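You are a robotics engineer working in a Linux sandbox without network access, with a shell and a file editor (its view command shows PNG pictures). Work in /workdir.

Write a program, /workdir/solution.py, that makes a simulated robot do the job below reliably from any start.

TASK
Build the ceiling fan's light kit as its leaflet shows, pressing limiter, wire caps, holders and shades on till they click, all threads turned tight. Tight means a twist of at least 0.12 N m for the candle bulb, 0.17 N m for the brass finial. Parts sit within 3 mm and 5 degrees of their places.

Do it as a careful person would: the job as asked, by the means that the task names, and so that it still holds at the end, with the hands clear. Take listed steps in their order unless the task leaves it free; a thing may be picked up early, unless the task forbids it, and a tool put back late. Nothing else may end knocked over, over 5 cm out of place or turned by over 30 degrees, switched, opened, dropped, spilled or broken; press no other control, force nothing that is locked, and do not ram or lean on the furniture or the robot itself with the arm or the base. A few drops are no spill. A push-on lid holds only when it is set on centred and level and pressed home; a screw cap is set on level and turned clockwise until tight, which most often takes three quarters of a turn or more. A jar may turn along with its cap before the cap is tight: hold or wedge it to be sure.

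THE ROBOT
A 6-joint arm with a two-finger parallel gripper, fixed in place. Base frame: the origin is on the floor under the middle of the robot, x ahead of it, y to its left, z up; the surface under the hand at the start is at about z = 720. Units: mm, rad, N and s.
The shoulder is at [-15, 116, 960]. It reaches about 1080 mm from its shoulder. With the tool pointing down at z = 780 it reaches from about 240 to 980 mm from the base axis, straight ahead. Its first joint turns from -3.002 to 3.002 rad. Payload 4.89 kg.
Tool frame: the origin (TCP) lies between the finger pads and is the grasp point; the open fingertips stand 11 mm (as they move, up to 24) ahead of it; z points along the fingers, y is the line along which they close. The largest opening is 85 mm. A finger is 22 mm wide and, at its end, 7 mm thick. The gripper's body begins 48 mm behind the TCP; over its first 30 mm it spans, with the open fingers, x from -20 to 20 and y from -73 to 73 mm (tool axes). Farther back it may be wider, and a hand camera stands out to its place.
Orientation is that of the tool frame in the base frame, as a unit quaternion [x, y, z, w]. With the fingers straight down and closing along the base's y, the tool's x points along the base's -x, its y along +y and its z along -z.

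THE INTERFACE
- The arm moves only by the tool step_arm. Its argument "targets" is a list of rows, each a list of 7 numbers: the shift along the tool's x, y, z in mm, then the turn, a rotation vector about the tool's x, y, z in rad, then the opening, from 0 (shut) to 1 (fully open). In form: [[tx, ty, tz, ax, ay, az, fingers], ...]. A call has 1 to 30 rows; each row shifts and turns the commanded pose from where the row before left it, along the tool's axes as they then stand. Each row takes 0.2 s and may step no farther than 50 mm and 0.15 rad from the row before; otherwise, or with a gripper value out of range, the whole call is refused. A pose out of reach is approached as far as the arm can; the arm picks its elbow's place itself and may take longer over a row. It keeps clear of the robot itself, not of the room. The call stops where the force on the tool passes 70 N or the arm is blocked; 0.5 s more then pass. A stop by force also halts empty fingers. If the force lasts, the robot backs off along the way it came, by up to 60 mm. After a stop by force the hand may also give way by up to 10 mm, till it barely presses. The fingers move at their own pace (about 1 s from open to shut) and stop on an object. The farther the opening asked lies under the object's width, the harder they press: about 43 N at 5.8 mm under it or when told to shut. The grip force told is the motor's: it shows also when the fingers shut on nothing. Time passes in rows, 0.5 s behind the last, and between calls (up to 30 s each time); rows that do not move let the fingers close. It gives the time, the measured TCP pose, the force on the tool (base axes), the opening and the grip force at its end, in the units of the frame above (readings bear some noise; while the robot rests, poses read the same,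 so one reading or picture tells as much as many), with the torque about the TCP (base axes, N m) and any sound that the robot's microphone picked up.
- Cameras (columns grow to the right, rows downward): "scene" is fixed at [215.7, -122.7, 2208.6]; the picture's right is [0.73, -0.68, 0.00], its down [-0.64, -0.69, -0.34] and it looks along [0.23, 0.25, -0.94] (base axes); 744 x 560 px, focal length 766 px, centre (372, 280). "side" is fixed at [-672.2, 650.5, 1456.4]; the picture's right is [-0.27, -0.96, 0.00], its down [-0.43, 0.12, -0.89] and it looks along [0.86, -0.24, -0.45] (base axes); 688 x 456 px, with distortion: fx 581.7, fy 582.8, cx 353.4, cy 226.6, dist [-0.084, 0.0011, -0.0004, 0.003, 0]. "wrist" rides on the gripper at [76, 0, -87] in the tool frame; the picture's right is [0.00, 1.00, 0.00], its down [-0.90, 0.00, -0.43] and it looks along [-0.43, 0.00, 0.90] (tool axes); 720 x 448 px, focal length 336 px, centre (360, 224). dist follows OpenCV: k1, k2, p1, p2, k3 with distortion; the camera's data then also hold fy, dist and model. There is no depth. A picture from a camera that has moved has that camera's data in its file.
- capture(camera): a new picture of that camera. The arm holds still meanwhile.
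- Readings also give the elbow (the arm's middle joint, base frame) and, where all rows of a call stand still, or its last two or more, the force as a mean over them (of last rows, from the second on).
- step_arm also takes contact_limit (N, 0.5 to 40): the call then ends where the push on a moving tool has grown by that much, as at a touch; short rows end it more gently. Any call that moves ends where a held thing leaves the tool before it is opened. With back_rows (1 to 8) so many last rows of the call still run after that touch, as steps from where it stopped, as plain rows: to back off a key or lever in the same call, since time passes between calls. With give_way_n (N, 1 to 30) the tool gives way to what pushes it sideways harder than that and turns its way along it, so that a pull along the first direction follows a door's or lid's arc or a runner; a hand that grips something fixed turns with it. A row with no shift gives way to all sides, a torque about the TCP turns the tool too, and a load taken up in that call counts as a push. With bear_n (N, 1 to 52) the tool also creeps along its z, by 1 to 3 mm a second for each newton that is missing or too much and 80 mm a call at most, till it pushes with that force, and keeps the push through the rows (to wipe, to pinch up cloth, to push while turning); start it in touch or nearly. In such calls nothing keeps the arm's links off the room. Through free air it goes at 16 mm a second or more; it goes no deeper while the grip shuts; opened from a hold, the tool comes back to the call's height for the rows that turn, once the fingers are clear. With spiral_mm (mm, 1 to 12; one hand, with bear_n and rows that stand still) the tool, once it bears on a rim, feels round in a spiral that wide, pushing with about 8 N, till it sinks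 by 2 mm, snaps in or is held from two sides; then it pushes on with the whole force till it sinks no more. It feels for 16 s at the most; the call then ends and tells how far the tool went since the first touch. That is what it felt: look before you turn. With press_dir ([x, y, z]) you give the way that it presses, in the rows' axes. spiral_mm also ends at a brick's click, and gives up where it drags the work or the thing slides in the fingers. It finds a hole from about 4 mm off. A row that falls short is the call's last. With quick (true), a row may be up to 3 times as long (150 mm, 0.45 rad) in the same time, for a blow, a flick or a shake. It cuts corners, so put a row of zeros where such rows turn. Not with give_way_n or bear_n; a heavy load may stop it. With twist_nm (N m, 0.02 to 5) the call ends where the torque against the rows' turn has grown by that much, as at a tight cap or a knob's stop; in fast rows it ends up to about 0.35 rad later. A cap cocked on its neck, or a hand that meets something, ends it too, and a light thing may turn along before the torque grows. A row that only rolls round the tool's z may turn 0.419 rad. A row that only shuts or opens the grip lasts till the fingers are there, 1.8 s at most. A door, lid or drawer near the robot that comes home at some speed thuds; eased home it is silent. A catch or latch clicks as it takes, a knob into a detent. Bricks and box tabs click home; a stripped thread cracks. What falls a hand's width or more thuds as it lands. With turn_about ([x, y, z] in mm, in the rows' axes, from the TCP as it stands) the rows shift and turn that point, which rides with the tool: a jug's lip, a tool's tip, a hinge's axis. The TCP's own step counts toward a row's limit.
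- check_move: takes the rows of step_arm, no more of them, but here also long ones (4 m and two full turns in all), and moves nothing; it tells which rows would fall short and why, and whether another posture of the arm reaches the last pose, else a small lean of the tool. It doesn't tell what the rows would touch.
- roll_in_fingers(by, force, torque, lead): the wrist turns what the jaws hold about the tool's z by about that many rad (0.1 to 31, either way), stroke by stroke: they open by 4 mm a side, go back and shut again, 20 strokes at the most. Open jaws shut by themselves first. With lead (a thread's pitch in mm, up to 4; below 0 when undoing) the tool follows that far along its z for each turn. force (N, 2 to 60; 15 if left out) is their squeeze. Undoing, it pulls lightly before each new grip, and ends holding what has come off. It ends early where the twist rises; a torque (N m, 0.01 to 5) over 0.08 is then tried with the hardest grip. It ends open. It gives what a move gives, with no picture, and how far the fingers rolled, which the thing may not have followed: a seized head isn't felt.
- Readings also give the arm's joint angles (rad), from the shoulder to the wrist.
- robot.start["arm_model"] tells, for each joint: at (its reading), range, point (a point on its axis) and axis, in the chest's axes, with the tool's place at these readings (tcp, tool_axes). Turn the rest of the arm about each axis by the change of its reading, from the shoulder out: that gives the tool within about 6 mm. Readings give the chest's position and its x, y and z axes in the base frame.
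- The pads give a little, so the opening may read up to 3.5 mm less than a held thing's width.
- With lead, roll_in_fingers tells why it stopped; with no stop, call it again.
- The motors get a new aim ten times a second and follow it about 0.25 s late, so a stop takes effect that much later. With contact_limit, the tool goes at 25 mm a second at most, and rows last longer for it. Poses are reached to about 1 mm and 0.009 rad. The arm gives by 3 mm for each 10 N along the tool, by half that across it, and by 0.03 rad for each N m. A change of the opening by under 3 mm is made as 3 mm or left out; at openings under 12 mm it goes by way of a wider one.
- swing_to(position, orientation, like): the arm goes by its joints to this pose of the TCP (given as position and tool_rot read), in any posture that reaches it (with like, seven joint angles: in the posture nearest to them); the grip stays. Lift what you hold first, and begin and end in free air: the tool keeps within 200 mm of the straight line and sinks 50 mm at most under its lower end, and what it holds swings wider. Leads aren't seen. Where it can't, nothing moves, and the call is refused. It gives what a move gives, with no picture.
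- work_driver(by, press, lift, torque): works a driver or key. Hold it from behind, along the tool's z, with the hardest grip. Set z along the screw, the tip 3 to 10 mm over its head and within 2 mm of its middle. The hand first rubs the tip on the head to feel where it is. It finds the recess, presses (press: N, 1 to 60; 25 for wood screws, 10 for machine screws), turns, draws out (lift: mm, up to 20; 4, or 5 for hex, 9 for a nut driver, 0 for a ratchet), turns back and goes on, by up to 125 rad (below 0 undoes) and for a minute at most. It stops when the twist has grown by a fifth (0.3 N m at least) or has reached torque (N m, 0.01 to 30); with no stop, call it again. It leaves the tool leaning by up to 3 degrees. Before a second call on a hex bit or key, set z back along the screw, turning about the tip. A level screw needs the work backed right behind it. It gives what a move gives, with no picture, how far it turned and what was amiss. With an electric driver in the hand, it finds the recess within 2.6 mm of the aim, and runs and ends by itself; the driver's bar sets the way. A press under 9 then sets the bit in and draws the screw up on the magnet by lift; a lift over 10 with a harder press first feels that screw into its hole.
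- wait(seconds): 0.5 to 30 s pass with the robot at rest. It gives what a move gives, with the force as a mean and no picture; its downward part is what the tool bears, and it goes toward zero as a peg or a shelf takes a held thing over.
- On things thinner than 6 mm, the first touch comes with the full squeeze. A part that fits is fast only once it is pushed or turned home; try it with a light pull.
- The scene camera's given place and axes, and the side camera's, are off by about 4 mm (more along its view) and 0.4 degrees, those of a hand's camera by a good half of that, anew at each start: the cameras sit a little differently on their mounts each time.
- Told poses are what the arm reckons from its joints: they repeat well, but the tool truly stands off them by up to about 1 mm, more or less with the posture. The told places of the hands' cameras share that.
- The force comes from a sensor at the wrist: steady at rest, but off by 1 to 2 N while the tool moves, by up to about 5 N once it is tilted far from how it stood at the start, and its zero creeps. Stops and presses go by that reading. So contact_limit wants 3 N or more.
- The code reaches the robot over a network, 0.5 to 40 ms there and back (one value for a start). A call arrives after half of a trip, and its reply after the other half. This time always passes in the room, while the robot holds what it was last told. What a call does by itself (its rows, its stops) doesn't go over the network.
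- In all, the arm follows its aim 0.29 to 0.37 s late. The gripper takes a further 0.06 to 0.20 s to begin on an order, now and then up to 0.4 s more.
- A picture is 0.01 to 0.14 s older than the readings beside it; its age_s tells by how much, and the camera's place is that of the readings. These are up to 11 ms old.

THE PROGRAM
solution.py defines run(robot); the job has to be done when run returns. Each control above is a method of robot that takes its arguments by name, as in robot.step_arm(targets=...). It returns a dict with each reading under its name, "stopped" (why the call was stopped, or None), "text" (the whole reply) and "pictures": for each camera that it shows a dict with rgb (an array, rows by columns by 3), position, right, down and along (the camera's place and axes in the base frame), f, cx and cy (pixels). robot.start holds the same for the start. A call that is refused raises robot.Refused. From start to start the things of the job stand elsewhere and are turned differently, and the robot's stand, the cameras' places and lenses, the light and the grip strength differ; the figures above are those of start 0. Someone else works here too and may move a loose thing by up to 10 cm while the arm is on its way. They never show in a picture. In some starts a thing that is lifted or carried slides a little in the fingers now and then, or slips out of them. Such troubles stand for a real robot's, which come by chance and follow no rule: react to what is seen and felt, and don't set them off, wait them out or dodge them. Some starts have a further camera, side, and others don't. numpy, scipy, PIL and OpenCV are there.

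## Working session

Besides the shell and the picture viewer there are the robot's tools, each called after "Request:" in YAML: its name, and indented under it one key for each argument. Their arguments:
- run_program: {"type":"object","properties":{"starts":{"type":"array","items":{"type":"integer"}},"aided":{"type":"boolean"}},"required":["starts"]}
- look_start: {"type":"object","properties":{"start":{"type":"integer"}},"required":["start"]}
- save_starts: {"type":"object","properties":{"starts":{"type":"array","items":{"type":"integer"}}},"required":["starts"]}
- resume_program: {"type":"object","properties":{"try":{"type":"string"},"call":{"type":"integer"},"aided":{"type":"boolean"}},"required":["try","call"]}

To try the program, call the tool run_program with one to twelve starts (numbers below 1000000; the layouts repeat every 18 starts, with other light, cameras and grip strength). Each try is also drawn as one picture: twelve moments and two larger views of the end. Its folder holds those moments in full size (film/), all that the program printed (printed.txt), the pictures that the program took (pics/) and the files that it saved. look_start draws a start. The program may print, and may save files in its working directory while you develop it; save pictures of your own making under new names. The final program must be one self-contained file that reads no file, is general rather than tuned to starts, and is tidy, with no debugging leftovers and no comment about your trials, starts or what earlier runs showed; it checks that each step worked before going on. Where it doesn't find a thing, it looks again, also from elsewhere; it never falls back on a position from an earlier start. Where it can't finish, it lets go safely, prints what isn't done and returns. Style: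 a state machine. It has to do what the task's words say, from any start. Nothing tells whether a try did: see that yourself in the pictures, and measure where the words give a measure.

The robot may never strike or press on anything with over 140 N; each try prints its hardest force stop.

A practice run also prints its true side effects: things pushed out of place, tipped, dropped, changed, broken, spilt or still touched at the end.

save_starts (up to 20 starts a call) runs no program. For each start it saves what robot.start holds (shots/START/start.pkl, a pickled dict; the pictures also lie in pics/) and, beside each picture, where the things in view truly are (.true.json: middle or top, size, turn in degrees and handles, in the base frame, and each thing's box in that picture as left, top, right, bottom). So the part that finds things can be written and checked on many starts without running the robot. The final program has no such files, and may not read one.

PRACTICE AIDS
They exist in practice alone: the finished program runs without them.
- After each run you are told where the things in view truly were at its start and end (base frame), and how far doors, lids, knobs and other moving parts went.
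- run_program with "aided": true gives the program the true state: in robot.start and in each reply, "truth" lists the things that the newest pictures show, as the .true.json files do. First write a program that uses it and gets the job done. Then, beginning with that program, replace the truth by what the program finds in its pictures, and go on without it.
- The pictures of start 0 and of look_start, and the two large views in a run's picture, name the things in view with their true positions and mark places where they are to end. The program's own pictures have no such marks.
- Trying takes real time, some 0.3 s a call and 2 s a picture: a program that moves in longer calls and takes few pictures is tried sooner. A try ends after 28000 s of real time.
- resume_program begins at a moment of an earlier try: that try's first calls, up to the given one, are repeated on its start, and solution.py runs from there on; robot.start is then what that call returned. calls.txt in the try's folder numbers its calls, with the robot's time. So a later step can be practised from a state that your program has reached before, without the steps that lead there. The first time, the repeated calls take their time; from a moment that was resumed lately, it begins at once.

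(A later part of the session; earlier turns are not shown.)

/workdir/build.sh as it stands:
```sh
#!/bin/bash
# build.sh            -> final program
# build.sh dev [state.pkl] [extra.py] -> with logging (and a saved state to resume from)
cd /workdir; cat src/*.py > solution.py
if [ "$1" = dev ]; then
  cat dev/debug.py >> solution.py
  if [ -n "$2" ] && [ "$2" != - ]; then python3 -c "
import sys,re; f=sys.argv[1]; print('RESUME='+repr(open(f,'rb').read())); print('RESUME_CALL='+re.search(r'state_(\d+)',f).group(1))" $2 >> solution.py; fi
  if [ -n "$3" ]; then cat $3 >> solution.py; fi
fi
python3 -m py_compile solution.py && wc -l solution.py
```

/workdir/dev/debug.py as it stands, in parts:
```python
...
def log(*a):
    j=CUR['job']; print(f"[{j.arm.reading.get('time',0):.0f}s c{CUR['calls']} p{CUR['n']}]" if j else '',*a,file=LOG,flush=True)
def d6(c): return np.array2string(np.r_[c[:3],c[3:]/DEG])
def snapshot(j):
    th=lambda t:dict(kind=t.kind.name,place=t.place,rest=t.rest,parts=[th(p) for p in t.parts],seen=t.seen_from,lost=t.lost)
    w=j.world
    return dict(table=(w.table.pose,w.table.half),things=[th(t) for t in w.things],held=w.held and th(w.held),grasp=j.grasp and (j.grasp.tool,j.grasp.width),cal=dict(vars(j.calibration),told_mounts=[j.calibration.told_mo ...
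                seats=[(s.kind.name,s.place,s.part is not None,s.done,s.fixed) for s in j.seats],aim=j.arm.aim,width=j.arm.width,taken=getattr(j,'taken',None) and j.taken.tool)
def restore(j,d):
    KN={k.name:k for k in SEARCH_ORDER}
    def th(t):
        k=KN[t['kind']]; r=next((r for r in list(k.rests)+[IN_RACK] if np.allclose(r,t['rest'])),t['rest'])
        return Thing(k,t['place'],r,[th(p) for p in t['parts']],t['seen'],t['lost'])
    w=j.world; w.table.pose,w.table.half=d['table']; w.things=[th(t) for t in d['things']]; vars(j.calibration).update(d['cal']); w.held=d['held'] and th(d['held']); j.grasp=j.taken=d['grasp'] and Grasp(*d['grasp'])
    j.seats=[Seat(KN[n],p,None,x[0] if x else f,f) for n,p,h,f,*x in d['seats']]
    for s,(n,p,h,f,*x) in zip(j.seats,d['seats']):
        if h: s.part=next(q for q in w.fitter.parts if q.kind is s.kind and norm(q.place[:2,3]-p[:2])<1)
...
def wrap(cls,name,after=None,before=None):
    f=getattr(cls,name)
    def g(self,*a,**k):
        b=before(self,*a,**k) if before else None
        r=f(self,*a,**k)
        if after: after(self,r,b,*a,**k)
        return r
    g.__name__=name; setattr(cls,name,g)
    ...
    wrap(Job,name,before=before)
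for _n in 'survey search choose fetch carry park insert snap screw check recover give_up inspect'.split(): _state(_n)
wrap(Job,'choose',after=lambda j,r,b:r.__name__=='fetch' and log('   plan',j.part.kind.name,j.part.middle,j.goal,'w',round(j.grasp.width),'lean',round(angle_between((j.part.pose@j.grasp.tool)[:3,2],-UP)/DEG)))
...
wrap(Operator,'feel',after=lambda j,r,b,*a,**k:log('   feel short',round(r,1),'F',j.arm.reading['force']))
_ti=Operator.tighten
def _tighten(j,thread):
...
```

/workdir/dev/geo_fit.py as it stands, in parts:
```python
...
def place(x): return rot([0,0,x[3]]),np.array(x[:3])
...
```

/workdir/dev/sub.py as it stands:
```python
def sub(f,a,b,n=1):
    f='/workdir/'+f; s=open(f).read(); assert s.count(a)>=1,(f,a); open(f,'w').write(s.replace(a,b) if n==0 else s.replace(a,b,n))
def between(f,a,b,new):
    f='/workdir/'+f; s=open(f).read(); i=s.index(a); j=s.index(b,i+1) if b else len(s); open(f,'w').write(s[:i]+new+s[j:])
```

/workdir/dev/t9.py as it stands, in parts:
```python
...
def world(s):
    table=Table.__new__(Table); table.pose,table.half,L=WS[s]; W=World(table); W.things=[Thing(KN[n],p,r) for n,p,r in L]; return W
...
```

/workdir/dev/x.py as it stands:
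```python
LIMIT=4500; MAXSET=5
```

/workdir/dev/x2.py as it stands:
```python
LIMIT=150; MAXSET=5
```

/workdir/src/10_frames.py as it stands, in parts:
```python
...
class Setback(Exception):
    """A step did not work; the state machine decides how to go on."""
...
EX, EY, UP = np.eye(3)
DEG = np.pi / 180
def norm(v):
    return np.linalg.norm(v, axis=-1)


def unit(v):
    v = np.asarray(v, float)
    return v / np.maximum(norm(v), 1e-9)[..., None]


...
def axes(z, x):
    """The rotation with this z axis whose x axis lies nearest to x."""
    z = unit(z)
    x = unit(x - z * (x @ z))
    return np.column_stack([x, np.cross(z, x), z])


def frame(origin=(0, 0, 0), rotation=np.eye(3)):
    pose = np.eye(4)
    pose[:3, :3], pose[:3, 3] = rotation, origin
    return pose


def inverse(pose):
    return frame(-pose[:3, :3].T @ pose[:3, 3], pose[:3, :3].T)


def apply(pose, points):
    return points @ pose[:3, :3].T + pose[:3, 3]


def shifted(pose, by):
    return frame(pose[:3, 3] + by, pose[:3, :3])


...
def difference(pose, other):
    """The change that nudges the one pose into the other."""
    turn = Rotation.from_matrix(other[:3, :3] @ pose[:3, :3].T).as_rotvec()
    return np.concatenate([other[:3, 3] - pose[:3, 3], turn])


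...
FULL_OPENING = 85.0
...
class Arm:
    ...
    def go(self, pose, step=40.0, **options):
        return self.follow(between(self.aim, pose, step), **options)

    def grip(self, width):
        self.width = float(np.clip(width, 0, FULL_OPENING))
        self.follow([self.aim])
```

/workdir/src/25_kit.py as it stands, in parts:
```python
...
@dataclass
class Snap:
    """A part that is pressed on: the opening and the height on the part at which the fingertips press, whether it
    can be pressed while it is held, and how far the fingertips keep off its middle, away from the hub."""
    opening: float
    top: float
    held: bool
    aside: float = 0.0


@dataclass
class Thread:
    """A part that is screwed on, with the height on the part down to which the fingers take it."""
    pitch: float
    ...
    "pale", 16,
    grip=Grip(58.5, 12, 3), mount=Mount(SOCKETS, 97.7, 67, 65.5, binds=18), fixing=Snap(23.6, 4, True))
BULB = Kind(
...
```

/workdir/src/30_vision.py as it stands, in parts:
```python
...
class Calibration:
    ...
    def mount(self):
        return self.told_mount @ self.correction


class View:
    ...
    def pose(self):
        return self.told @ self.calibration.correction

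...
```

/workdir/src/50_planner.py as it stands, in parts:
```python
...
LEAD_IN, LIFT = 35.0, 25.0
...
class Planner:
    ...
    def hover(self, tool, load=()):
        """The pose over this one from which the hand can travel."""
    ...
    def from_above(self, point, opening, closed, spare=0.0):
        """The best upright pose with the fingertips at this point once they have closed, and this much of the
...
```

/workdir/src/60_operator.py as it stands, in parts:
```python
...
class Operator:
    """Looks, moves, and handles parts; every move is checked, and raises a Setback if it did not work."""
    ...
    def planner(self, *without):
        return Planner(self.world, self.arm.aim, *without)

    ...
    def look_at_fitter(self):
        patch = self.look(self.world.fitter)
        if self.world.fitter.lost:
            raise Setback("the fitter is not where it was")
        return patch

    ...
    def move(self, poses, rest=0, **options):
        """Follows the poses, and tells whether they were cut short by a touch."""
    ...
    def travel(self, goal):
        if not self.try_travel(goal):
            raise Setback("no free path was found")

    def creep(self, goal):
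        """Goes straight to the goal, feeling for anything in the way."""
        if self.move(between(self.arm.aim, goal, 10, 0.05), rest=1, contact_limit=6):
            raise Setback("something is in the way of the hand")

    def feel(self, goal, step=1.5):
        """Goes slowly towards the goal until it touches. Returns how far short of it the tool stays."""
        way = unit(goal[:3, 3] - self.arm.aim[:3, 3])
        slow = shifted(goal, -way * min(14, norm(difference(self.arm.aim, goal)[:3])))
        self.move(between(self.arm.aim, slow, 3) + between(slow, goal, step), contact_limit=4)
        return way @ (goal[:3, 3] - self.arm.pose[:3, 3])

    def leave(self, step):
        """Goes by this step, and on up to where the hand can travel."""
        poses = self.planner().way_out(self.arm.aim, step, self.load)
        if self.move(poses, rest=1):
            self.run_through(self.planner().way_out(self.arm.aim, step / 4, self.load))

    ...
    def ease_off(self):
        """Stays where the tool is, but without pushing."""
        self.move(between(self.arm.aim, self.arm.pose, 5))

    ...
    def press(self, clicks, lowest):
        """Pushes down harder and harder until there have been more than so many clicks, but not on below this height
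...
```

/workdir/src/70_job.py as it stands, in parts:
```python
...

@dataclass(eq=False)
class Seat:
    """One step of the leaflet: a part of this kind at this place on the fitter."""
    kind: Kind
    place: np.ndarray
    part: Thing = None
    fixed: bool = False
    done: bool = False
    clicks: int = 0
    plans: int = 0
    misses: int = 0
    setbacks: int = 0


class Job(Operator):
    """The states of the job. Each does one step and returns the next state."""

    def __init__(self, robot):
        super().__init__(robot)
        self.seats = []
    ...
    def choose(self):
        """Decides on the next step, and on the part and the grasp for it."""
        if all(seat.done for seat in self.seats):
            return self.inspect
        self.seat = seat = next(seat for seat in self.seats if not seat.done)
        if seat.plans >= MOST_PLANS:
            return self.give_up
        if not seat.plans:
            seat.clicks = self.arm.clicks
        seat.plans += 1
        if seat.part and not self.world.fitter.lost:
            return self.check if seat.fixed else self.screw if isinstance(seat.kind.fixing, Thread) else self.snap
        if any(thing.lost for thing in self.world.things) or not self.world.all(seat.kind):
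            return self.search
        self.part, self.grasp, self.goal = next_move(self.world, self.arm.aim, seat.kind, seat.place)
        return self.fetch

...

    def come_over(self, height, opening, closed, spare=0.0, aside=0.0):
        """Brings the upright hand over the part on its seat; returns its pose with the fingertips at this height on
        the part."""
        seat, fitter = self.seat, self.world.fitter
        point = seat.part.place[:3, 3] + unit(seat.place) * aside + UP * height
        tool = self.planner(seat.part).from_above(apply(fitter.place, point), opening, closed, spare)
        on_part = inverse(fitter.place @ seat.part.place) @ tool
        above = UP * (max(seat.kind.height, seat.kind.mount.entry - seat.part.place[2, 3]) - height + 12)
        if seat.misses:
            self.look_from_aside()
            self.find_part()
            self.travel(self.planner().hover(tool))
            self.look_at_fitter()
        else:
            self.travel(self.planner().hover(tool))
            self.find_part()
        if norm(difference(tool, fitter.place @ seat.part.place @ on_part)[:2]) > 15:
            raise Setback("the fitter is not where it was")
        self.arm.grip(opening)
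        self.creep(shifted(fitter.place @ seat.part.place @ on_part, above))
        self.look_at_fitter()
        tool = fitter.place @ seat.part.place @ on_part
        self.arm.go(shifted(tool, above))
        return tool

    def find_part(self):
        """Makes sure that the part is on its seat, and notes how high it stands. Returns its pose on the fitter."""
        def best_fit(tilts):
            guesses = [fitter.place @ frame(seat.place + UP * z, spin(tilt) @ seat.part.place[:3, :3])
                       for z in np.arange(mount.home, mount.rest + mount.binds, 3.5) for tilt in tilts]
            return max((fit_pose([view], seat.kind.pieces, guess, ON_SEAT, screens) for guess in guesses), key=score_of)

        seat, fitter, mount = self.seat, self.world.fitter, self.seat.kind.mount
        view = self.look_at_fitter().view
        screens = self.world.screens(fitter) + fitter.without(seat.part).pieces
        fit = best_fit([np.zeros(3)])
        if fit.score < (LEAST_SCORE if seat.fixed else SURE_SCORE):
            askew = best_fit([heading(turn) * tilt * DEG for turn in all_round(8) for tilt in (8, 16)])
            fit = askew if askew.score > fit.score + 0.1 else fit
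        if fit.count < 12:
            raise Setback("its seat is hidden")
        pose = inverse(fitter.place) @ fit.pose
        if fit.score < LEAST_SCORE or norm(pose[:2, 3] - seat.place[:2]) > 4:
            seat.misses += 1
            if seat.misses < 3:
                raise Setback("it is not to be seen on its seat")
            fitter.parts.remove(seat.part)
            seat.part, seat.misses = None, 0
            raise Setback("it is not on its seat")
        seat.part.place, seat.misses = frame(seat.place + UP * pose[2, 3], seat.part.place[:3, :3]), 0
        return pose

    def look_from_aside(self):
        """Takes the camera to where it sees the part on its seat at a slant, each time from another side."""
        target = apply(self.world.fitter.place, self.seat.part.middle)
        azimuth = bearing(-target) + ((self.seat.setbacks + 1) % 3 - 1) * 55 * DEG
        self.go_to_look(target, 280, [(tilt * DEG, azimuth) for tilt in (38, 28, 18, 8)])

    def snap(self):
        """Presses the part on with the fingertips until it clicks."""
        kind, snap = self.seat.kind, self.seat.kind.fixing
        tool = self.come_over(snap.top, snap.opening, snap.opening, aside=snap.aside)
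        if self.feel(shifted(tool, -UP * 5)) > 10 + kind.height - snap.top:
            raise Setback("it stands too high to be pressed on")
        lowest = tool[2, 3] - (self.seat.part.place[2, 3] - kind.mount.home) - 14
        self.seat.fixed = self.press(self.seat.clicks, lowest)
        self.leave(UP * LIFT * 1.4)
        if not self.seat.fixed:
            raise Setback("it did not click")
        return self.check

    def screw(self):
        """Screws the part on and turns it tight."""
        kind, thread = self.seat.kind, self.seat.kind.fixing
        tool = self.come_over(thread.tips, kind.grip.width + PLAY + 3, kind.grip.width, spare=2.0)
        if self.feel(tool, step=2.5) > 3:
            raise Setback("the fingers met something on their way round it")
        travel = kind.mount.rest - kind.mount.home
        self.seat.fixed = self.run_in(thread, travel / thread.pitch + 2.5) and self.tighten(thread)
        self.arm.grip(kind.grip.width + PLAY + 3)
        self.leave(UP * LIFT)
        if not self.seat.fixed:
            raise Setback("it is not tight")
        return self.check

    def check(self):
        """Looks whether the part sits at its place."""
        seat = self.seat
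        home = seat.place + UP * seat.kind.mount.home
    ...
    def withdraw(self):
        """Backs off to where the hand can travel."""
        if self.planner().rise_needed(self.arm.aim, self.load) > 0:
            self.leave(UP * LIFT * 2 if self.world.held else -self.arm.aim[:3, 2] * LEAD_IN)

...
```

View /workdir/v/m.png

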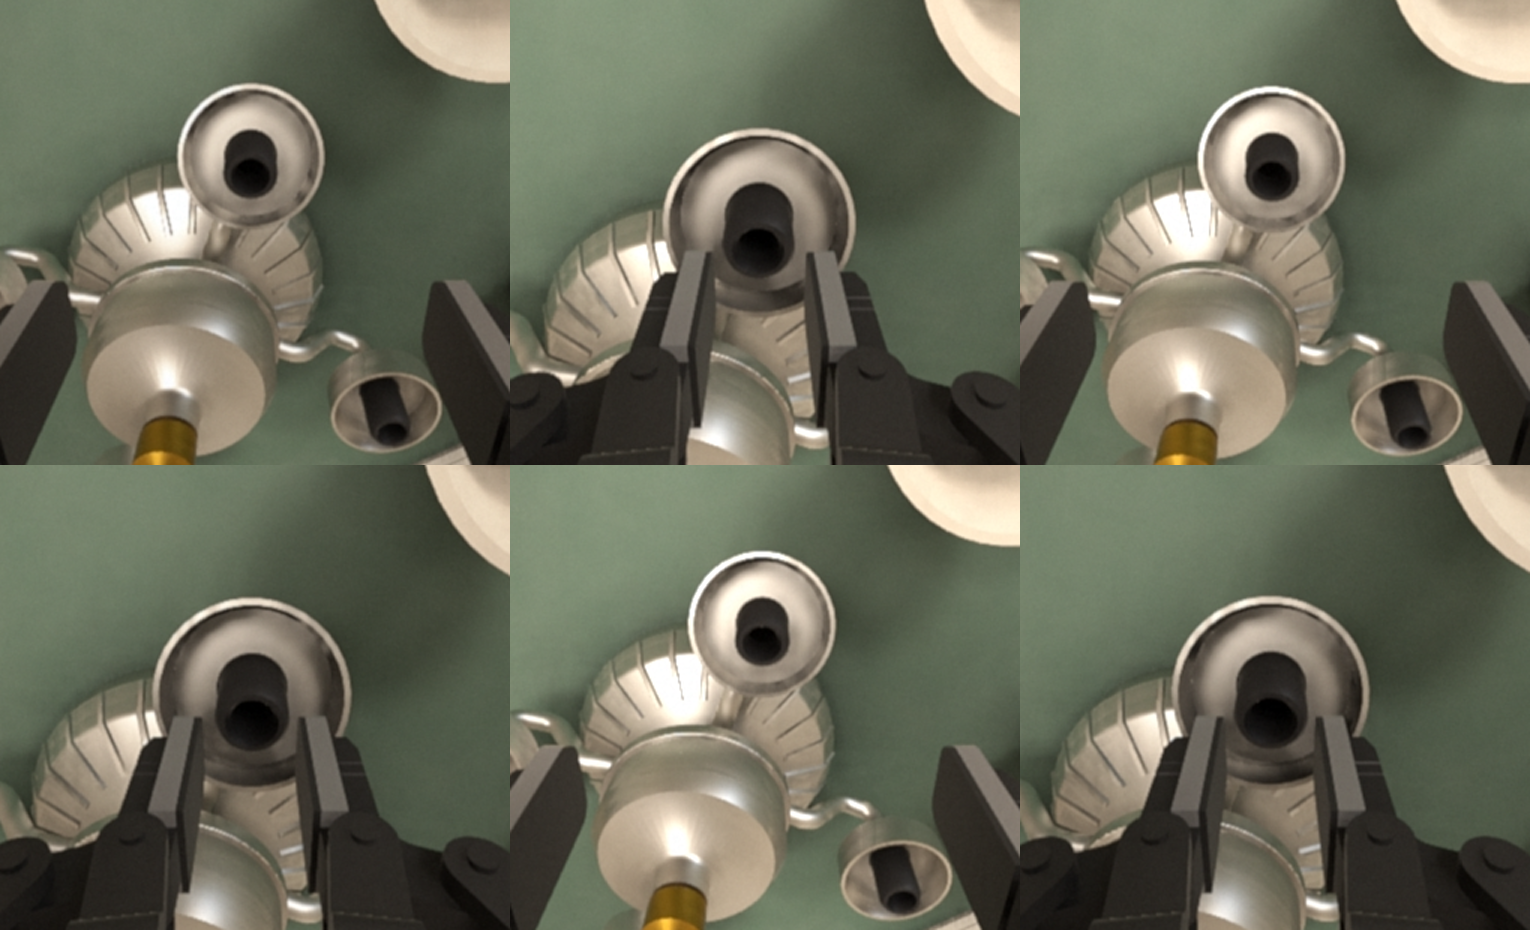

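```bash
cd /workdir; tail -n +7 runs/034_start6/log.txt | cut -c1-130 | sed 's/  */ /g' | head -50; sed 's/  */ /g' runs/036_start6/log.txt | cut -c1-125 | head -40;  sed 's/  */ /g' runs/037_start6/log.txt | cut -c1-125
```

```text
--- 0 0 z 831.3 [0.3 0.1] [0.0, -0.4, 0.3] [0.06, 0.02, 0.02] 57.6 [([476.0, 215.0, 814.0], 0)] 
830.0 z 829.7 [0.6 0.1] [0.1, -0.1, 0.2] [0.03, 0.01, 0.01] 57.6 
828.5 z 828.3 [ 0.2 -0.1] [0.1, -0.3, 0.4] [0.04, 0.0, 0.01] 57.6 
827.0 z 827.6 [-0.2 -0.2] [-1.8, -0.6, 2.7] [0.0, 0.02, 0.02] 57.2 
825.5 z 827.2 [-0.1 -0.3] [-3.7, 0.5, 5.2] [0.03, 0.01, 0.02] 57.2 
824.0 z 825.1 [-0.4 -0.4] [-3.5, -3.3, 8.9] [0.03, 0.02, -0.01] 57.2 
822.5 z 820.5 [-0.4 -0.2] [-4.7, -2.1, 3.1] [0.01, 0.14, 0.01] 57.2 
821.0 z 820.5 [-0.4 -0.2] [-4.5, -1.8, 1.9] [-0.05, 0.14, 0.01] 57.2 
819.5 z 820.2 [-0.3 -0.2] [-4.9, -2.1, 3.7] [0.0, 0.15, 0.02] 57.2 
818.0 z 819.7 [-0.3 -0.5] [-5.8, -2.1, 7.1] [-0.03, 0.13, -0.01] 57.2 
816.5 z 819.4 [-0.2 -0.4] [-8.5, -4.9, 14.5] [-0.1, 0.15, -0.18] 57.2 
end z 819.4 [-0.2 -0.4] [-8.5, -4.9, 14.5] [-0.1, 0.15, -0.18] 57.2 [([476.0, 214.0, 802.0], 4)] 
--- -1.5 0 z 827.3 [-0.1 1.1] [-1.1, -0.9, 1.5] [0.12, 0.0, 0.0] 57.2 [([476.0, 216.0, 810.0], 4)] 
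830.0 z 829.3 [-0.8 0.5] [3.1, 1.6, -1.4] [0.07, -0.03, -0.01] 57.2 
828.5 z 828.9 [-0.6 0.2] [1.9, 2.2, 1.1] [0.07, 0.01, 0.01] 57.2 
827.0 z 827.6 [-0.9 0.4] [2.6, 1.3, 1.3] [0.11, -0.06, -0.01] 57.2 
825.5 z 827.5 [-1. 0.6] [2.8, 2.0, 4.6] [0.06, 0.0, -0.01] 57.2 
824.0 z 825.0 [-1. 0.3] [3.1, 3.8, 8.9] [0.08, 0.05, -0.02] 56.8 
822.5 z 821.5 [-1.1 -0.1] [3.8, 2.9, 3.5] [0.12, -0.01, -0.01] 56.8 
821.0 z 820.1 [-1. -0.1] [3.3, 1.9, 3.8] [0.03, 0.06, -0.01] 56.8 
819.5 z 819.3 [-1.3 -0.1] [2.8, 3.3, 5.3] [0.08, -0.03, 0.04] 56.8 
818.0 z 819.3 [-1.4 -0.1] [1.8, 1.3, 7.3] [0.15, -0.03, 0.03] 56.8 
816.5 z 819.2 [-1.4 -0.1] [0.4, 1.4, 12.7] [0.03, -0.05, 0.01] 56.8 
end z 819.2 [-1.4 -0.1] [0.4, 1.4, 12.7] [0.03, -0.05, 0.01] 56.8 [([475.0, 214.0, 802.0], 5)] 
--- 1.5 0 z 827.3 [-0.1 -1. ] [-0.8, -0.4, 0.5] [0.06, 0.06, 0.0] 56.8 [([476.0, 214.0, 811.0], 7)] 
830.0 z 828.0 [0.7 0.1] [-3.8, -1.0, -0.2] [0.03, 0.06, 0.0] 56.8 
828.5 z 828.0 [0.9 0.1] [-6.3, 0.1, -0.3] [0.01, 0.1, 0.0] 56.8 
827.0 z 827.9 [1.4 0.2] [-6.2, 0.1, 2.0] [-0.01, 0.15, 0.0] 56.8 
825.5 z 826.9 [ 1.7 -0.1] [-5.0, 1.8, 2.4] [0.01, 0.18, 0.01] 56.8 
824.0 z 826.4 [ 1.4 -0.3] [-6.4, 2.1, 6.9] [-0.01, 0.17, 0.05] 56.8 
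822.5 z 824.1 [0.9 0.1] [-7.2, -1.0, 10.7] [-0.03, 0.0, 0.01] 56.8 
end z 824.1 [0.9 0.1] [-7.2, -1.0, 10.7] [-0.03, 0.0, 0.01] 56.8 [([478.0, 215.0, 808.0], 11)] 
--- 0 1.5 z 828.1 [1.5 1.1] [-0.2, -1.5, -1.0] [-0.03, 0.04, -0.01] 56.8 [([478.0, 216.0, 812.0], 11)] 
830.0 z 830.2 [1.1 1.3] [2.4, -2.2, -1.5] [0.02, -0.03, -0.02] 56.8 
828.5 z 829.1 [0.9 1.2] [2.0, -2.4, 1.0] [0.0, -0.03, -0.02] 56.8 
827.0 z 827.4 [0.6 1.4] [2.3, -1.9, 0.9] [-0.01, -0.05, -0.01] 56.8 
825.5 z 826.3 [0.5 1.5] [2.4, -2.7, 3.7] [0.04, -0.03, -0.01] 56.8 
824.0 z 826.3 [0.5 1.5] [2.3, -3.3, 5.3] [0.14, 0.02, 0.0] 56.8 
822.5 z 823.6 [0.2 1.3] [1.7, -3.0, 9.1] [0.03, -0.01, 0.01] 56.8 
821.0 z 820.2 [1.1 1.8] [6.0, -3.2, 4.2] [0.02, 0.03, 0.02] 56.8 
819.5 z 819.1 [1.1 1.7] [5.4, -2.5, 3.7] [0.02, -0.05, 0.0] 56.8 
818.0 z 818.1 [0.2 1.6] [3.9, -1.2, 4.7] [-0.03, -0.04, 0.01] 56.4 
816.5 z 817.6 [-0.4 1.7] [3.1, -3.3, 6.7] [-0.05, 0.13, 0.03] 56.4 
815.0 z 817.3 [-0.9 1.5] [-0.4, -2.9, 11.7] [-0.11, 0.15, -0.02] 56.4 
end z 817.3 [-0.9 1.5] [-0.4, -2.9, 11.7] [-0.11, 0.15, -0.02] 56.4 [([475.0, 216.0, 802.0], 14)] 
--- 0 -1.5 z 823.7 [ 0. -1.4] [3.4, 0.3, -8.1] [0.01, -0.12, 0.06] 56.4 [([476.0, 213.0, 809.0], 15)] 
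830.0 z 829.7 [-0.9 -1.3] [3.1, -0.3, -10.0] [-0.08, 0.2, 0.0] 56.4 
828.5 z 829.5 [-1. -1.7] [-2.1, 0.6, -6.7] [-0.07, 0.28, 0.01] 56.4 
827.0 z 829.8 [ 0. -0.8] [-2.9, -0.1, -0.8] [0.07, 0.09, 0.01] 56.4 
825.5 z 826.3 [ 0. -1.5] [0.2, 1.8, 0.8] [0.06, 0.05, 0.03] 56.4 
in z 829.8 [ 0.8 -0.3] [0.2, 0.1, -0.1] [-0.02, 0.07, 0.03] 57.6 [([477.0, 214.0, 812.0], 0, 142.0)] 
0 z 828.3 [ 0.6 -0.2] [0.4, -0.2, 0.0] [0.02, 0.07, 0.03] 57.6 [([477.0, 214.0, 811.0], 0, 142.0)] 
1 z 827.6 [ 0.4 -0.5] [-6.9, -1.9, 9.0] [-0.01, 0.06, -0.04] 57.2 
2 z 827.1 [ 0. -0.7] [-0.9, -0.1, 2.5] [-0.02, 0.07, 0.02] 56.8 [([475.0, 214.0, 810.0], 4, 145.0)] 
3 z 826.3 [-0.3 -0.5] [-0.6, -0.2, 3.2] [0.01, 0.06, 0.02] 56.8 
4 z 826.3 [-0.3 -0.5] [-0.6, -0.5, 3.5] [0.06, 0.05, 0.02] 56.8 [([475.0, 214.0, 809.0], 5, 145.0)] 
5 z 825.8 [-0.3 -0.5] [-1.0, -0.3, 5.3] [0.03, 0.04, 0.01] 56.8 
6 z 825.1 [ 0. -0.5] [-1.4, -0.4, 7.4] [0.03, 0.05, 0.0] 56.8 [([475.0, 214.0, 808.0], 5, 145.0)] 
7 z 824.8 [ 0. -0.5] [-1.8, -0.6, 8.4] [0.03, 0.06, 0.01] 56.8 
8 z 821.8 [ 0. -0.2] [0.0, -0.4, 4.2] [0.09, 0.06, 0.03] 56.8 [([476.0, 214.0, 805.0], 4, 145.0)] 
9 z 821.0 [-0.1 -0.6] [-0.7, -0.3, 4.4] [0.03, 0.04, 0.05] 56.8 
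10 z 820.3 [-0.1 -0.3] [1.2, -1.5, 4.4] [0.01, 0.03, 0.04] 56.8 [([476.0, 214.0, 803.0], 5, 145.0)] 
11 z 819.6 [-0.1 -0.3] [-1.2, 1.5, 7.2] [0.01, 0.05, 0.01] 56.8 
12 z 819.6 [-0.2 -0.3] [-2.1, -0.8, 9.6] [0.02, 0.07, 0.0] 56.8 [([475.0, 214.0, 803.0], 5, 145.0)] 
13 z 819.6 [-0.3 -0.2] [-0.3, -1.9, 11.4] [0.0, 0.02, -0.03] 56.8 
14 z 819.4 [-0.4 -0.3] [0.7, 0.9, 13.8] [-0.01, -0.02, -0.01] 56.8 [([475.0, 214.0, 802.0], 5, 145.0)] 
15 z 819.1 [-0.5 -0.3] [-1.6, -2.0, 16.1] [-0.04, -0.05, -0.07] 56.8 
16 z 818.7 [-0.6 -0.6] [-2.6, 1.7, 16.4] [0.03, -0.01, -0.1] 56.8 [([475.0, 214.0, 802.0], 7, 145.0)] 
17 z 818.6 [-0.7 -0.5] [-2.2, -2.1, 19.1] [0.02, -0.06, -0.09] 56.8 
18 z 817.8 [-0.8 -0.7] [-1.8, 0.6, 20.1] [-0.05, -0.04, -0.17] 56.8 [([475.0, 214.0, 801.0], 8, 145.0)] 
19 z 817.8 [-0.8 -0.7] [-1.3, 0.9, 21.8] [0.02, -0.02, -0.18] 56.8 
20 z 817.6 [-0.9 -0.7] [-2.0, 0.8, 24.0] [0.0, 0.0, -0.18] 56.8 [([475.0, 214.0, 801.0], 9, 145.0)] 
21 z 816.1 [-1.5 -0.8] [-3.5, 0.0, 22.9] [0.1, -0.09, -0.23] 56.8 
22 z 815.9 [-1.5 -0.8] [-3.8, -2.2, 24.4] [0.04, -0.05, -0.22] 56.8 [([475.0, 214.0, 800.0], 11, 145.0)] 
23 z 815.8 [-1.5 -0.8] [-2.8, 0.6, 26.4] [0.06, 0.03, -0.19] 56.8 
24 z 815.7 [-1.5 -0.8] [-1.1, -1.2, 28.6] [0.13, -0.02, -0.19] 56.8 [([475.0, 214.0, 800.0], 11, 145.0)] 
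25 z 815.3 [-1.4 -0.8] [-1.2, -1.1, 30.2] [0.12, 0.09, -0.18] 56.8 
26 z 814.2 [-1.2 -0.6] [-1.1, -1.1, 30.4] [0.16, 0.04, -0.17] 56.4 [([475.0, 214.0, 800.0], 12, 145.0)] 
27 z 813.9 [-1.2 -0.6] [0.2, 2.0, 30.7] [0.17, 0.04, -0.19] 56.4 
28 z 813.0 [-1.7 -0.7] [0.4, 2.1, 31.7] [0.11, 0.04, -0.17] 56.4 [([475.0, 214.0, 800.0], 12, 145.0)] 
29 z 811.0 [-1.5 -0.7] [0.1, -0.5, 28.3] [0.15, 0.1, -0.2] 56.4 
30 z 810.9 [-1.5 -0.8] [-0.6, -0.9, 31.3] [0.15, 0.11, -0.17] 56.4 [([475.0, 214.0, 800.0], 12, 145.0)] 
31 z 805.6 [-1.8 -0.8] [1.5, -0.5, 22.5] [0.17, 0.19, -0.24] 56.4 
32 z 805.6 [-1.8 -0.8] [0.6, -0.9, 24.9] [0.12, 0.16, -0.23] 56.4 [([474.0, 214.0, 800.0], 13, 146.0)] 
33 z 805.6 [-1.8 -0.8] [-2.8, 0.2, 28.5] [0.07, 0.19, -0.16] 56.4 
end z 805.6 [-1.8 -0.8] [-2.8, 0.2, 28.5] [0.07, 0.19, -0.16] 56.4 [([474.0, 214.0, 800.0], 13, 146.0)] 
0 z 827.4 [0.2 0. ] [-0.2 -0.2 -0.1] [ 0.06 -0.1 0. ] 56.8 [([476.0, 215.0, 811.0], 7, 145.0)]
-7 z 826.0 [-0.3 0. ] [-2.6 0.5 5. ] [ 0.07 -0.03 -0.01] 56.8 [([475.0, 215.0, 809.0], 7, 138.0)]
-15 z 826.0 [-0.5 0. ] [ 1. -1.4 5.4] [ 0.12 -0.07 0. ] 56.8 [([475.0, 215.0, 809.0], 7, 131.0)]
-22 z 827.2 [-0.4 0. ] [-3.1 1.9 4. ] [-0.05 0.01 -0.02] 56.8 [([475.0, 215.0, 810.0], 7, 123.0)]
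-30 z 826.3 [-0.2 -0.1] [-3.9 1.5 3.7] [-0.04 -0.06 0.01] 56.8 [([475.0, 215.0, 809.0], 7, 116.0)]
-37 z 827.2 [-0.3 0.1] [-4.1 1.6 5.9] [-0.05 -0.04 0. ] 56.8 [([475.0, 215.0, 810.0], 8, 109.0)]
-45 z 825.9 [-0.4 -0.2] [-0.5 -0.3 4.2] [ 0.04 -0.03 0. ] 56.8 [([475.0, 215.0, 809.0], 8, 101.0)]
-60 z 826.4 [-0.5 0. ] [-3.2 0.7 4.7] [ 0.03 -0.02 0.01] 56.8 [([476.0, 216.0, 809.0], 7, 86.0)]
-90 z 825.9 [-0.1 0.2] [-1.9 0.7 4.7] [-0.08 -0.04 -0.01] 56.8 [([476.0, 216.0, 809.0], 7, 56.0)]
30 z 826.4 [ 0.2 -0.5] [-1.9 -3.6 5.3] [ 0.08 -0.03 0.02] 56.8 [([476.0, 214.0, 809.0], 7, 176.0)]
60 z 826.0 [ 0.1 -0.1] [ 0.1 -0.2 5.1] [-0.01 0.09 0.01] 56.8 [([476.0, 214.0, 809.0], 8, -154.0)]
```

```bash
cd /workdir && cat > /tmp/ed.py <<'EOF'
exec(open('/workdir/dev/sub.py').read())
between('src/25_kit.py','class Snap','@dataclass\nclass Thread','''class Snap:
    """A part that is pressed on: the opening and the height on the part at which the fingertips press, whether it
    can be pressed while it is held, how far the fingertips keep off its middle, away from the hub, and the radius
    at which it is pushed level if it hangs askew."""
    opening: float
    top: float
    held: bool
    aside: float = 0.0
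    rim: float = 0.0


''')
sub('src/25_kit.py','fixing=Snap(23.6, 4, True))','fixing=Snap(23.6, 4, True, rim=27))')
sub('src/70_job.py','''    part: Thing = None
''','''    part: Thing = None
    slant: np.ndarray = field(default_factory=lambda: np.zeros(3))
''')
sub('src/70_job.py','''    setbacks: int = 0

''','''    setbacks: int = 0

    @property
    def askew(self):
        """Whether the part has to be pushed level before it can be pressed on."""
        return isinstance(self.kind.fixing, Snap) and self.kind.fixing.rim and norm(self.slant) > 5 * DEG

''')
sub('src/70_job.py','''            return self.check if seat.fixed else self.screw if isinstance(seat.kind.fixing, Thread) else self.snap
''','''            if seat.fixed:
                return self.check
            return self.screw if isinstance(seat.kind.fixing, Thread) else self.level if seat.askew else self.snap
''')
between('src/70_job.py','    def come_over','    def find_part','''    def come_over(self, point, opening, closed, spare=0.0):
        """Brings the upright hand over the part on its seat. Returns the pose that puts the fingertips at this point,
        which is given from the part's foot along the fitter's axes."""
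        def tool():
            return fitter.place @ shifted(on_part, seat.part.place[:3, 3])

        seat, fitter = self.seat, self.world.fitter
        planned = self.planner(seat.part).from_above(apply(fitter.place, seat.part.place[:3, 3] + point), opening, closed, spare)
        on_part = shifted(inverse(fitter.place) @ planned, -seat.part.place[:3, 3])
        if seat.misses:
            self.look_from_aside()
            self.find_part()
            self.travel(self.planner().hover(planned))
            self.look_at_fitter()
        else:
            self.travel(self.planner().hover(planned))
            self.find_part()
        if norm(difference(planned, tool())[:2]) > 15:
            raise Setback("the fitter is not where it was")
        top = max(seat.kind.height + 30 * norm(seat.slant), seat.kind.mount.entry - seat.part.place[2, 3])
        above = UP * (top - point[2] + 12)
        self.arm.grip(opening)
        self.creep(shifted(tool(), above))
        self.look_at_fitter()
        self.arm.go(shifted(tool(), above))
        return tool()

''')
sub('src/70_job.py','''        seat.part.place, seat.misses = frame(seat.place + UP * pose[2, 3], seat.part.place[:3, :3]), 0
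''','''        seat.part.place = frame(seat.place + UP * pose[2, 3], seat.part.place[:3, :3])
        seat.slant, seat.misses = pose[:3, 2] * (1, 1, 0), 0
''')
between('src/70_job.py','    def snap','    def screw','''    def snap(self):
        """Presses the part on with the fingertips until it clicks."""
        seat, snap = self.seat, self.seat.kind.fixing
        tool = self.come_over(unit(seat.place) * snap.aside + UP * snap.top, snap.opening, snap.opening)
        if seat.askew:
            self.withdraw()
            return self.choose
        if self.feel(shifted(tool, -UP * 5)) > 10 + seat.kind.height - snap.top:
            raise Setback("it stands too high to be pressed on")
        seat.fixed = self.press(seat.clicks, tool[2, 3] - (seat.part.place[2, 3] - seat.kind.mount.home) - 14)
        self.leave(UP * LIFT * 1.4)
        if not seat.fixed:
            raise Setback("it did not click")
        return self.check

    def level(self):
        """Pushes down the high side of a part that hangs askew."""
        seat, rim, slant = self.seat, self.seat.kind.fixing.rim, self.seat.slant
        tool = self.come_over(UP * seat.kind.height - unit(slant) * rim, 0, 0)
        if seat.askew and slant @ seat.slant > 0:
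            self.feel(tool)
            push = min(rim * norm(seat.slant) * (1.5 + 0.15 * seat.pushes), 15)
            self.move(between(self.arm.aim, shifted(self.arm.pose, -UP * push), 2), rest=3)
            self.ease_off()
            seat.pushes += 1
        self.leave(UP * LIFT)
        seat.slant, seat.fixed = np.zeros(3), self.arm.clicks > seat.clicks
        return self.choose

''')
sub('src/70_job.py','''    misses: int = 0
''','''    misses: int = 0
    pushes: int = 0
''')
sub('src/70_job.py','self.come_over(thread.tips,','self.come_over(UP * thread.tips,')
sub('src/70_job.py','''            seat.part, seat.misses = None, 0
''','''            seat.part, seat.slant, seat.misses = None, np.zeros(3), 0
''')
sub('dev/debug.py','insert snap screw','insert snap level screw')
sub('dev/debug.py','j.seats=[Seat(KN[n],p,None,x[0] if x else f,f) for','j.seats=[Seat(KN[n],p,fixed=x[0] if x else f,done=f) for')
sub('dev/debug.py',"_ti=Operator.tighten","wrap(Operator,'ease_off',before=lambda j:j.arm.reading['force'][2]>8 and CUR.get('lv') and log('   pushed',j.arm.pose[:3,3],j.arm.reading['force']))\nwrap(Job,'level',before=lambda j:CUR.update(lv=1),after=lambda j,r,b:CUR.update(lv=0))\n_ti=Operator.tighten")
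EOF
python3 /tmp/ed.py; echo "LIMIT=260; MAXSET=3" > dev/x2.py; ./build.sh dev runs/033_start6/state_342.pkl dev/x2.py
```

```text
2107 solution.py
```

Request:
resume_program:
  try: "033_start6"
  call: 342
  aided: true

```text
start 6: the program ran to its end; ended at 1207 s after 146 calls; force stops 0; side effects: none; picture: runs/040_start6/film.png
truly, at the start (base frame, mm): fan light fitter middle [588.0, 208.0, 791.0], turned -48.0 degrees; hub cover middle [885.0, 99.0, 747.0], turned -139.0 degrees; shade holder middle [801.0, 45.0, 730.0], turned 47.0 degrees; candle bulb middle [905.0, -5.0, 738.0], turned 45.0 degrees; glass shade middle [383.0, 520.0, 768.0], turned -53.0 degrees; shade holder middle [607.0, 15.0, 730.0], turned -50.0 degrees; candle bulb middle [811.0, 217.0, 738.0], turned -36.0 degrees; glass shade middle [532.0, 435.0, 768.0], turned 26.0 degrees; shade holder middle [930.0, -119.0, 730.0], turned -156.0 degrees; candle bulb middle [730.0, -93.0, 738.0], turned -29.0 degrees; glass shade middle [366.0, 278.0, 768.0], turned -34.0 degrees; shade holder middle [815.0, -208.0, 730.0], turned 142.0 degrees; candle bulb middle [895.0, -263.0, 738.0], turned 119.0 degrees; glass shade middle [200.0, 409.0, 768.0], turned -44.0 degrees; wire cap middle [698.0, 85.0, 727.0], turned -66.0 degrees; wire cap middle [755.0, 309.0, 727.0], turned 141.0 degrees
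truly, at the end (base frame, mm): fan light fitter middle [587.0, 217.0, 791.0], turned -54.0 degrees; hub cover middle [587.0, 217.0, 821.0], turned -140.0 degrees; shade holder middle [606.0, 327.0, 796.0], turned 80.0 degrees; candle bulb middle [905.0, -5.0, 738.0], turned 45.0 degrees; glass shade middle [383.0, 520.0, 768.0], turned -53.0 degrees; shade holder middle [698.0, 198.0, 796.0], turned -86.0 degrees; candle bulb middle [698.0, 198.0, 848.0], turned 76.0 degrees; glass shade middle [532.0, 435.0, 768.0], turned 26.0 degrees; shade holder middle [477.0, 235.0, 797.0], turned 134.0 degrees; candle bulb middle [730.0, -93.0, 738.0], turned -29.0 degrees; glass shade middle [366.0, 278.0, 768.0], turned -34.0 degrees; shade holder middle [569.0, 106.0, 796.0], turned -7.0 degrees; candle bulb middle [895.0, -263.0, 738.0], turned 119.0 degrees; glass shade middle [200.0, 409.0, 768.0], turned -44.0 degrees; brass finial middle [587.0, 217.0, 865.0], turned 81.0 degrees; light kit leaflet middle [869.0, 421.0, 853.0], turned -39.0 degrees
dev stop
```

```bash
cd /workdir && grep -v "saw fitter\|CHOOSE" runs/040_start6/log.txt | cut -c1-150 | head -40
```

```text
[853s c342 p0] SNAP holder real 1s
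[855s c344 p1]    part off home [0.6 0.2 6.2] tilt 15.2 102 0.6 182 truth-est [-0.9  0.2 -0.5] tilt 16/15
[864s c349 p2] LEVEL holder real 9s
[866s c351 p3]    part off home [0.6 0.5 7.7] tilt 16.9 102 0.65 198 truth-est [-0.8  0.1 -1.6] tilt 16/17
[875s c356 p4]    step_arm {'contact_limit': 4} [504.2, 216.3, 843.0] F [0.3, -0.4, 1.1] o 0.0 stopped in row 12: the force on the tool changed by as 
[878s c356 p4]    feel short 6.7 F [0.3, -0.4, 1.1]
[880s c357 p4]    pushed [504.2 216.6 842.3] [-5.7, -1.7, 28.3]
[883s c359 p4] SNAP holder real 30s
[885s c361 p5]    part off home [0.5 0.3 7.1] tilt 15.6 102 0.57 186 truth-est [-0.6  0.1  0. ] tilt 16/16
[894s c366 p6] LEVEL holder real 39s
[896s c368 p7]    part off home [0.7 0.4 6.6] tilt 16.1 102 0.65 191 truth-est [-1.1  0.2  0.2] tilt 16/16
[904s c373 p8]    step_arm {'contact_limit': 4} [503.7, 219.5, 843.3] F [0.2, 0.0, 1.6] o 0.0 stopped in row 11: the force on the tool changed by as m
[907s c373 p8]    feel short 8.1 F [0.2, 0.0, 1.6]
[910s c374 p8]    pushed [503.9 219.5 842.7] [-6.5, -1.4, 30.9]
[912s c376 p8] SNAP holder real 58s
[914s c378 p9]    part off home [0.5 0.2 7.2] tilt 15.7 102 0.59 187 truth-est [-0.7  0.  -0.1] tilt 16/16
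[924s c383 p10] LEVEL holder real 67s
[925s c385 p11]    part off home [0.7 0.4 6.9] tilt 16.2 102 0.66 192 truth-est [-1.  0. -0.] tilt 16/16
[934s c390 p12]    step_arm {'contact_limit': 4} [504.2, 218.3, 843.4] F [0.2, -0.2, 0.8] o 0.0 stopped in row 10: the force on the tool changed by as
[936s c390 p12]    feel short 7.7 F [0.2, -0.2, 0.8]
[942s c393 p12] SNAP holder real 85s
[944s c395 p13]    part off home [-0.3 -0.2  7.2] tilt 10.1 102 0.54 236 truth-est [-3.   0.3  0.6] tilt 13/10
[953s c400 p14] LEVEL holder real 94s
[955s c402 p15]    part off home [ 0.1 -0.1  5.5] tilt 11.6 102 0.53 222 truth-est [-2.8  0.8  1.7] tilt 13/11
[963s c407 p16]    step_arm {'contact_limit': 4} [450.2, 221.5, 838.5] F [0.8, -0.2, 1.0] o 0.0 stopped in row 12: the force on the tool changed by as
[966s c407 p16]    feel short 3.9 F [0.8, -0.2, 1.0]
[971s c410 p16] SNAP holder real 114s
[973s c412 p17]    part off home [0.7 0.7 7.4] tilt 14.2 102 0.62 185 truth-est [-0.9 -0.2 -0.2] tilt 13/15
[983s c417 p18] LEVEL holder real 122s
[985s c419 p19]    part off home [0.6 0.6 8.5] tilt 14.5 102 0.67 199 truth-est [-0.9 -0.4 -1.1] tilt 13/15
[993s c424 p20]    step_arm {'contact_limit': 4} [502.7, 214.0, 840.7] F [0.2, 0.2, 0.4] o 0.0 stopped in row 12: the force on the tool changed by as 
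[996s c424 p20]    feel short 3.4 F [0.2, 0.2, 0.4]
[1002s c427 p20] SNAP holder real 143s
[1004s c429 p21]    part off home [-0.1 -0.3  3.4] tilt 8.9 102 0.58 228 truth-est [-1.3 -0.1  1.2] tilt 10/9
[1013s c434 p22] LEVEL holder real 151s
[1015s c436 p23]    part off home [ 0.1 -0.   2.7] tilt 8.5 102 0.54 220 truth-est [-1.7 -0.1  1.2] tilt 10/8
[1022s c441 p24]    step_arm {'contact_limit': 4} [449.6, 218.2, 838.1] F [0.1, 0.0, -0.1] o 0.0 stopped in row 11: the force on the tool changed by a
[1025s c441 p24]    feel short 6.0 F [0.1, 0.0, -0.1]
[1025s c442 p24]    step_arm {} [448.7, 217.8, 831.8] F [-2.3, 0.9, 4.5] o 0.0 heard: snap
[1030s c444 p24] CHECK holder real 169s
```

```bash
cd /workdir && cat > /tmp/ed.py <<'EOF'
exec(open('/workdir/dev/sub.py').read())
sub('src/70_job.py','''        seat.slant, seat.fixed = np.zeros(3), self.arm.clicks > seat.clicks
''','''        seat.fixed = self.arm.clicks > seat.clicks
        self.arm.grip(FULL_OPENING)
        self.find_part()
''')
sub('src/70_job.py','''            push = min(rim * norm(seat.slant) * (1.5 + 0.15 * seat.pushes), 15)
            self.move(between(self.arm.aim, shifted(self.arm.pose, -UP * push), 2), rest=3)
            self.ease_off()
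            seat.pushes += 1
''','''            height, push = self.arm.pose[2, 3], min(1.5 * rim * norm(seat.slant) + 2.5 * seat.pushes, 17)
            self.move(between(self.arm.aim, shifted(self.arm.pose, -UP * push), 2), rest=3)
            self.ease_off()
            seat.pushes = seat.pushes + 1 if self.arm.pose[2, 3] > height - 2 else 0
''')
EOF
python3 /tmp/ed.py; echo "LIMIT=9000; MAXSET=6" > dev/x.py; ./build.sh dev - dev/x.py
```

```text
2107 solution.py
```

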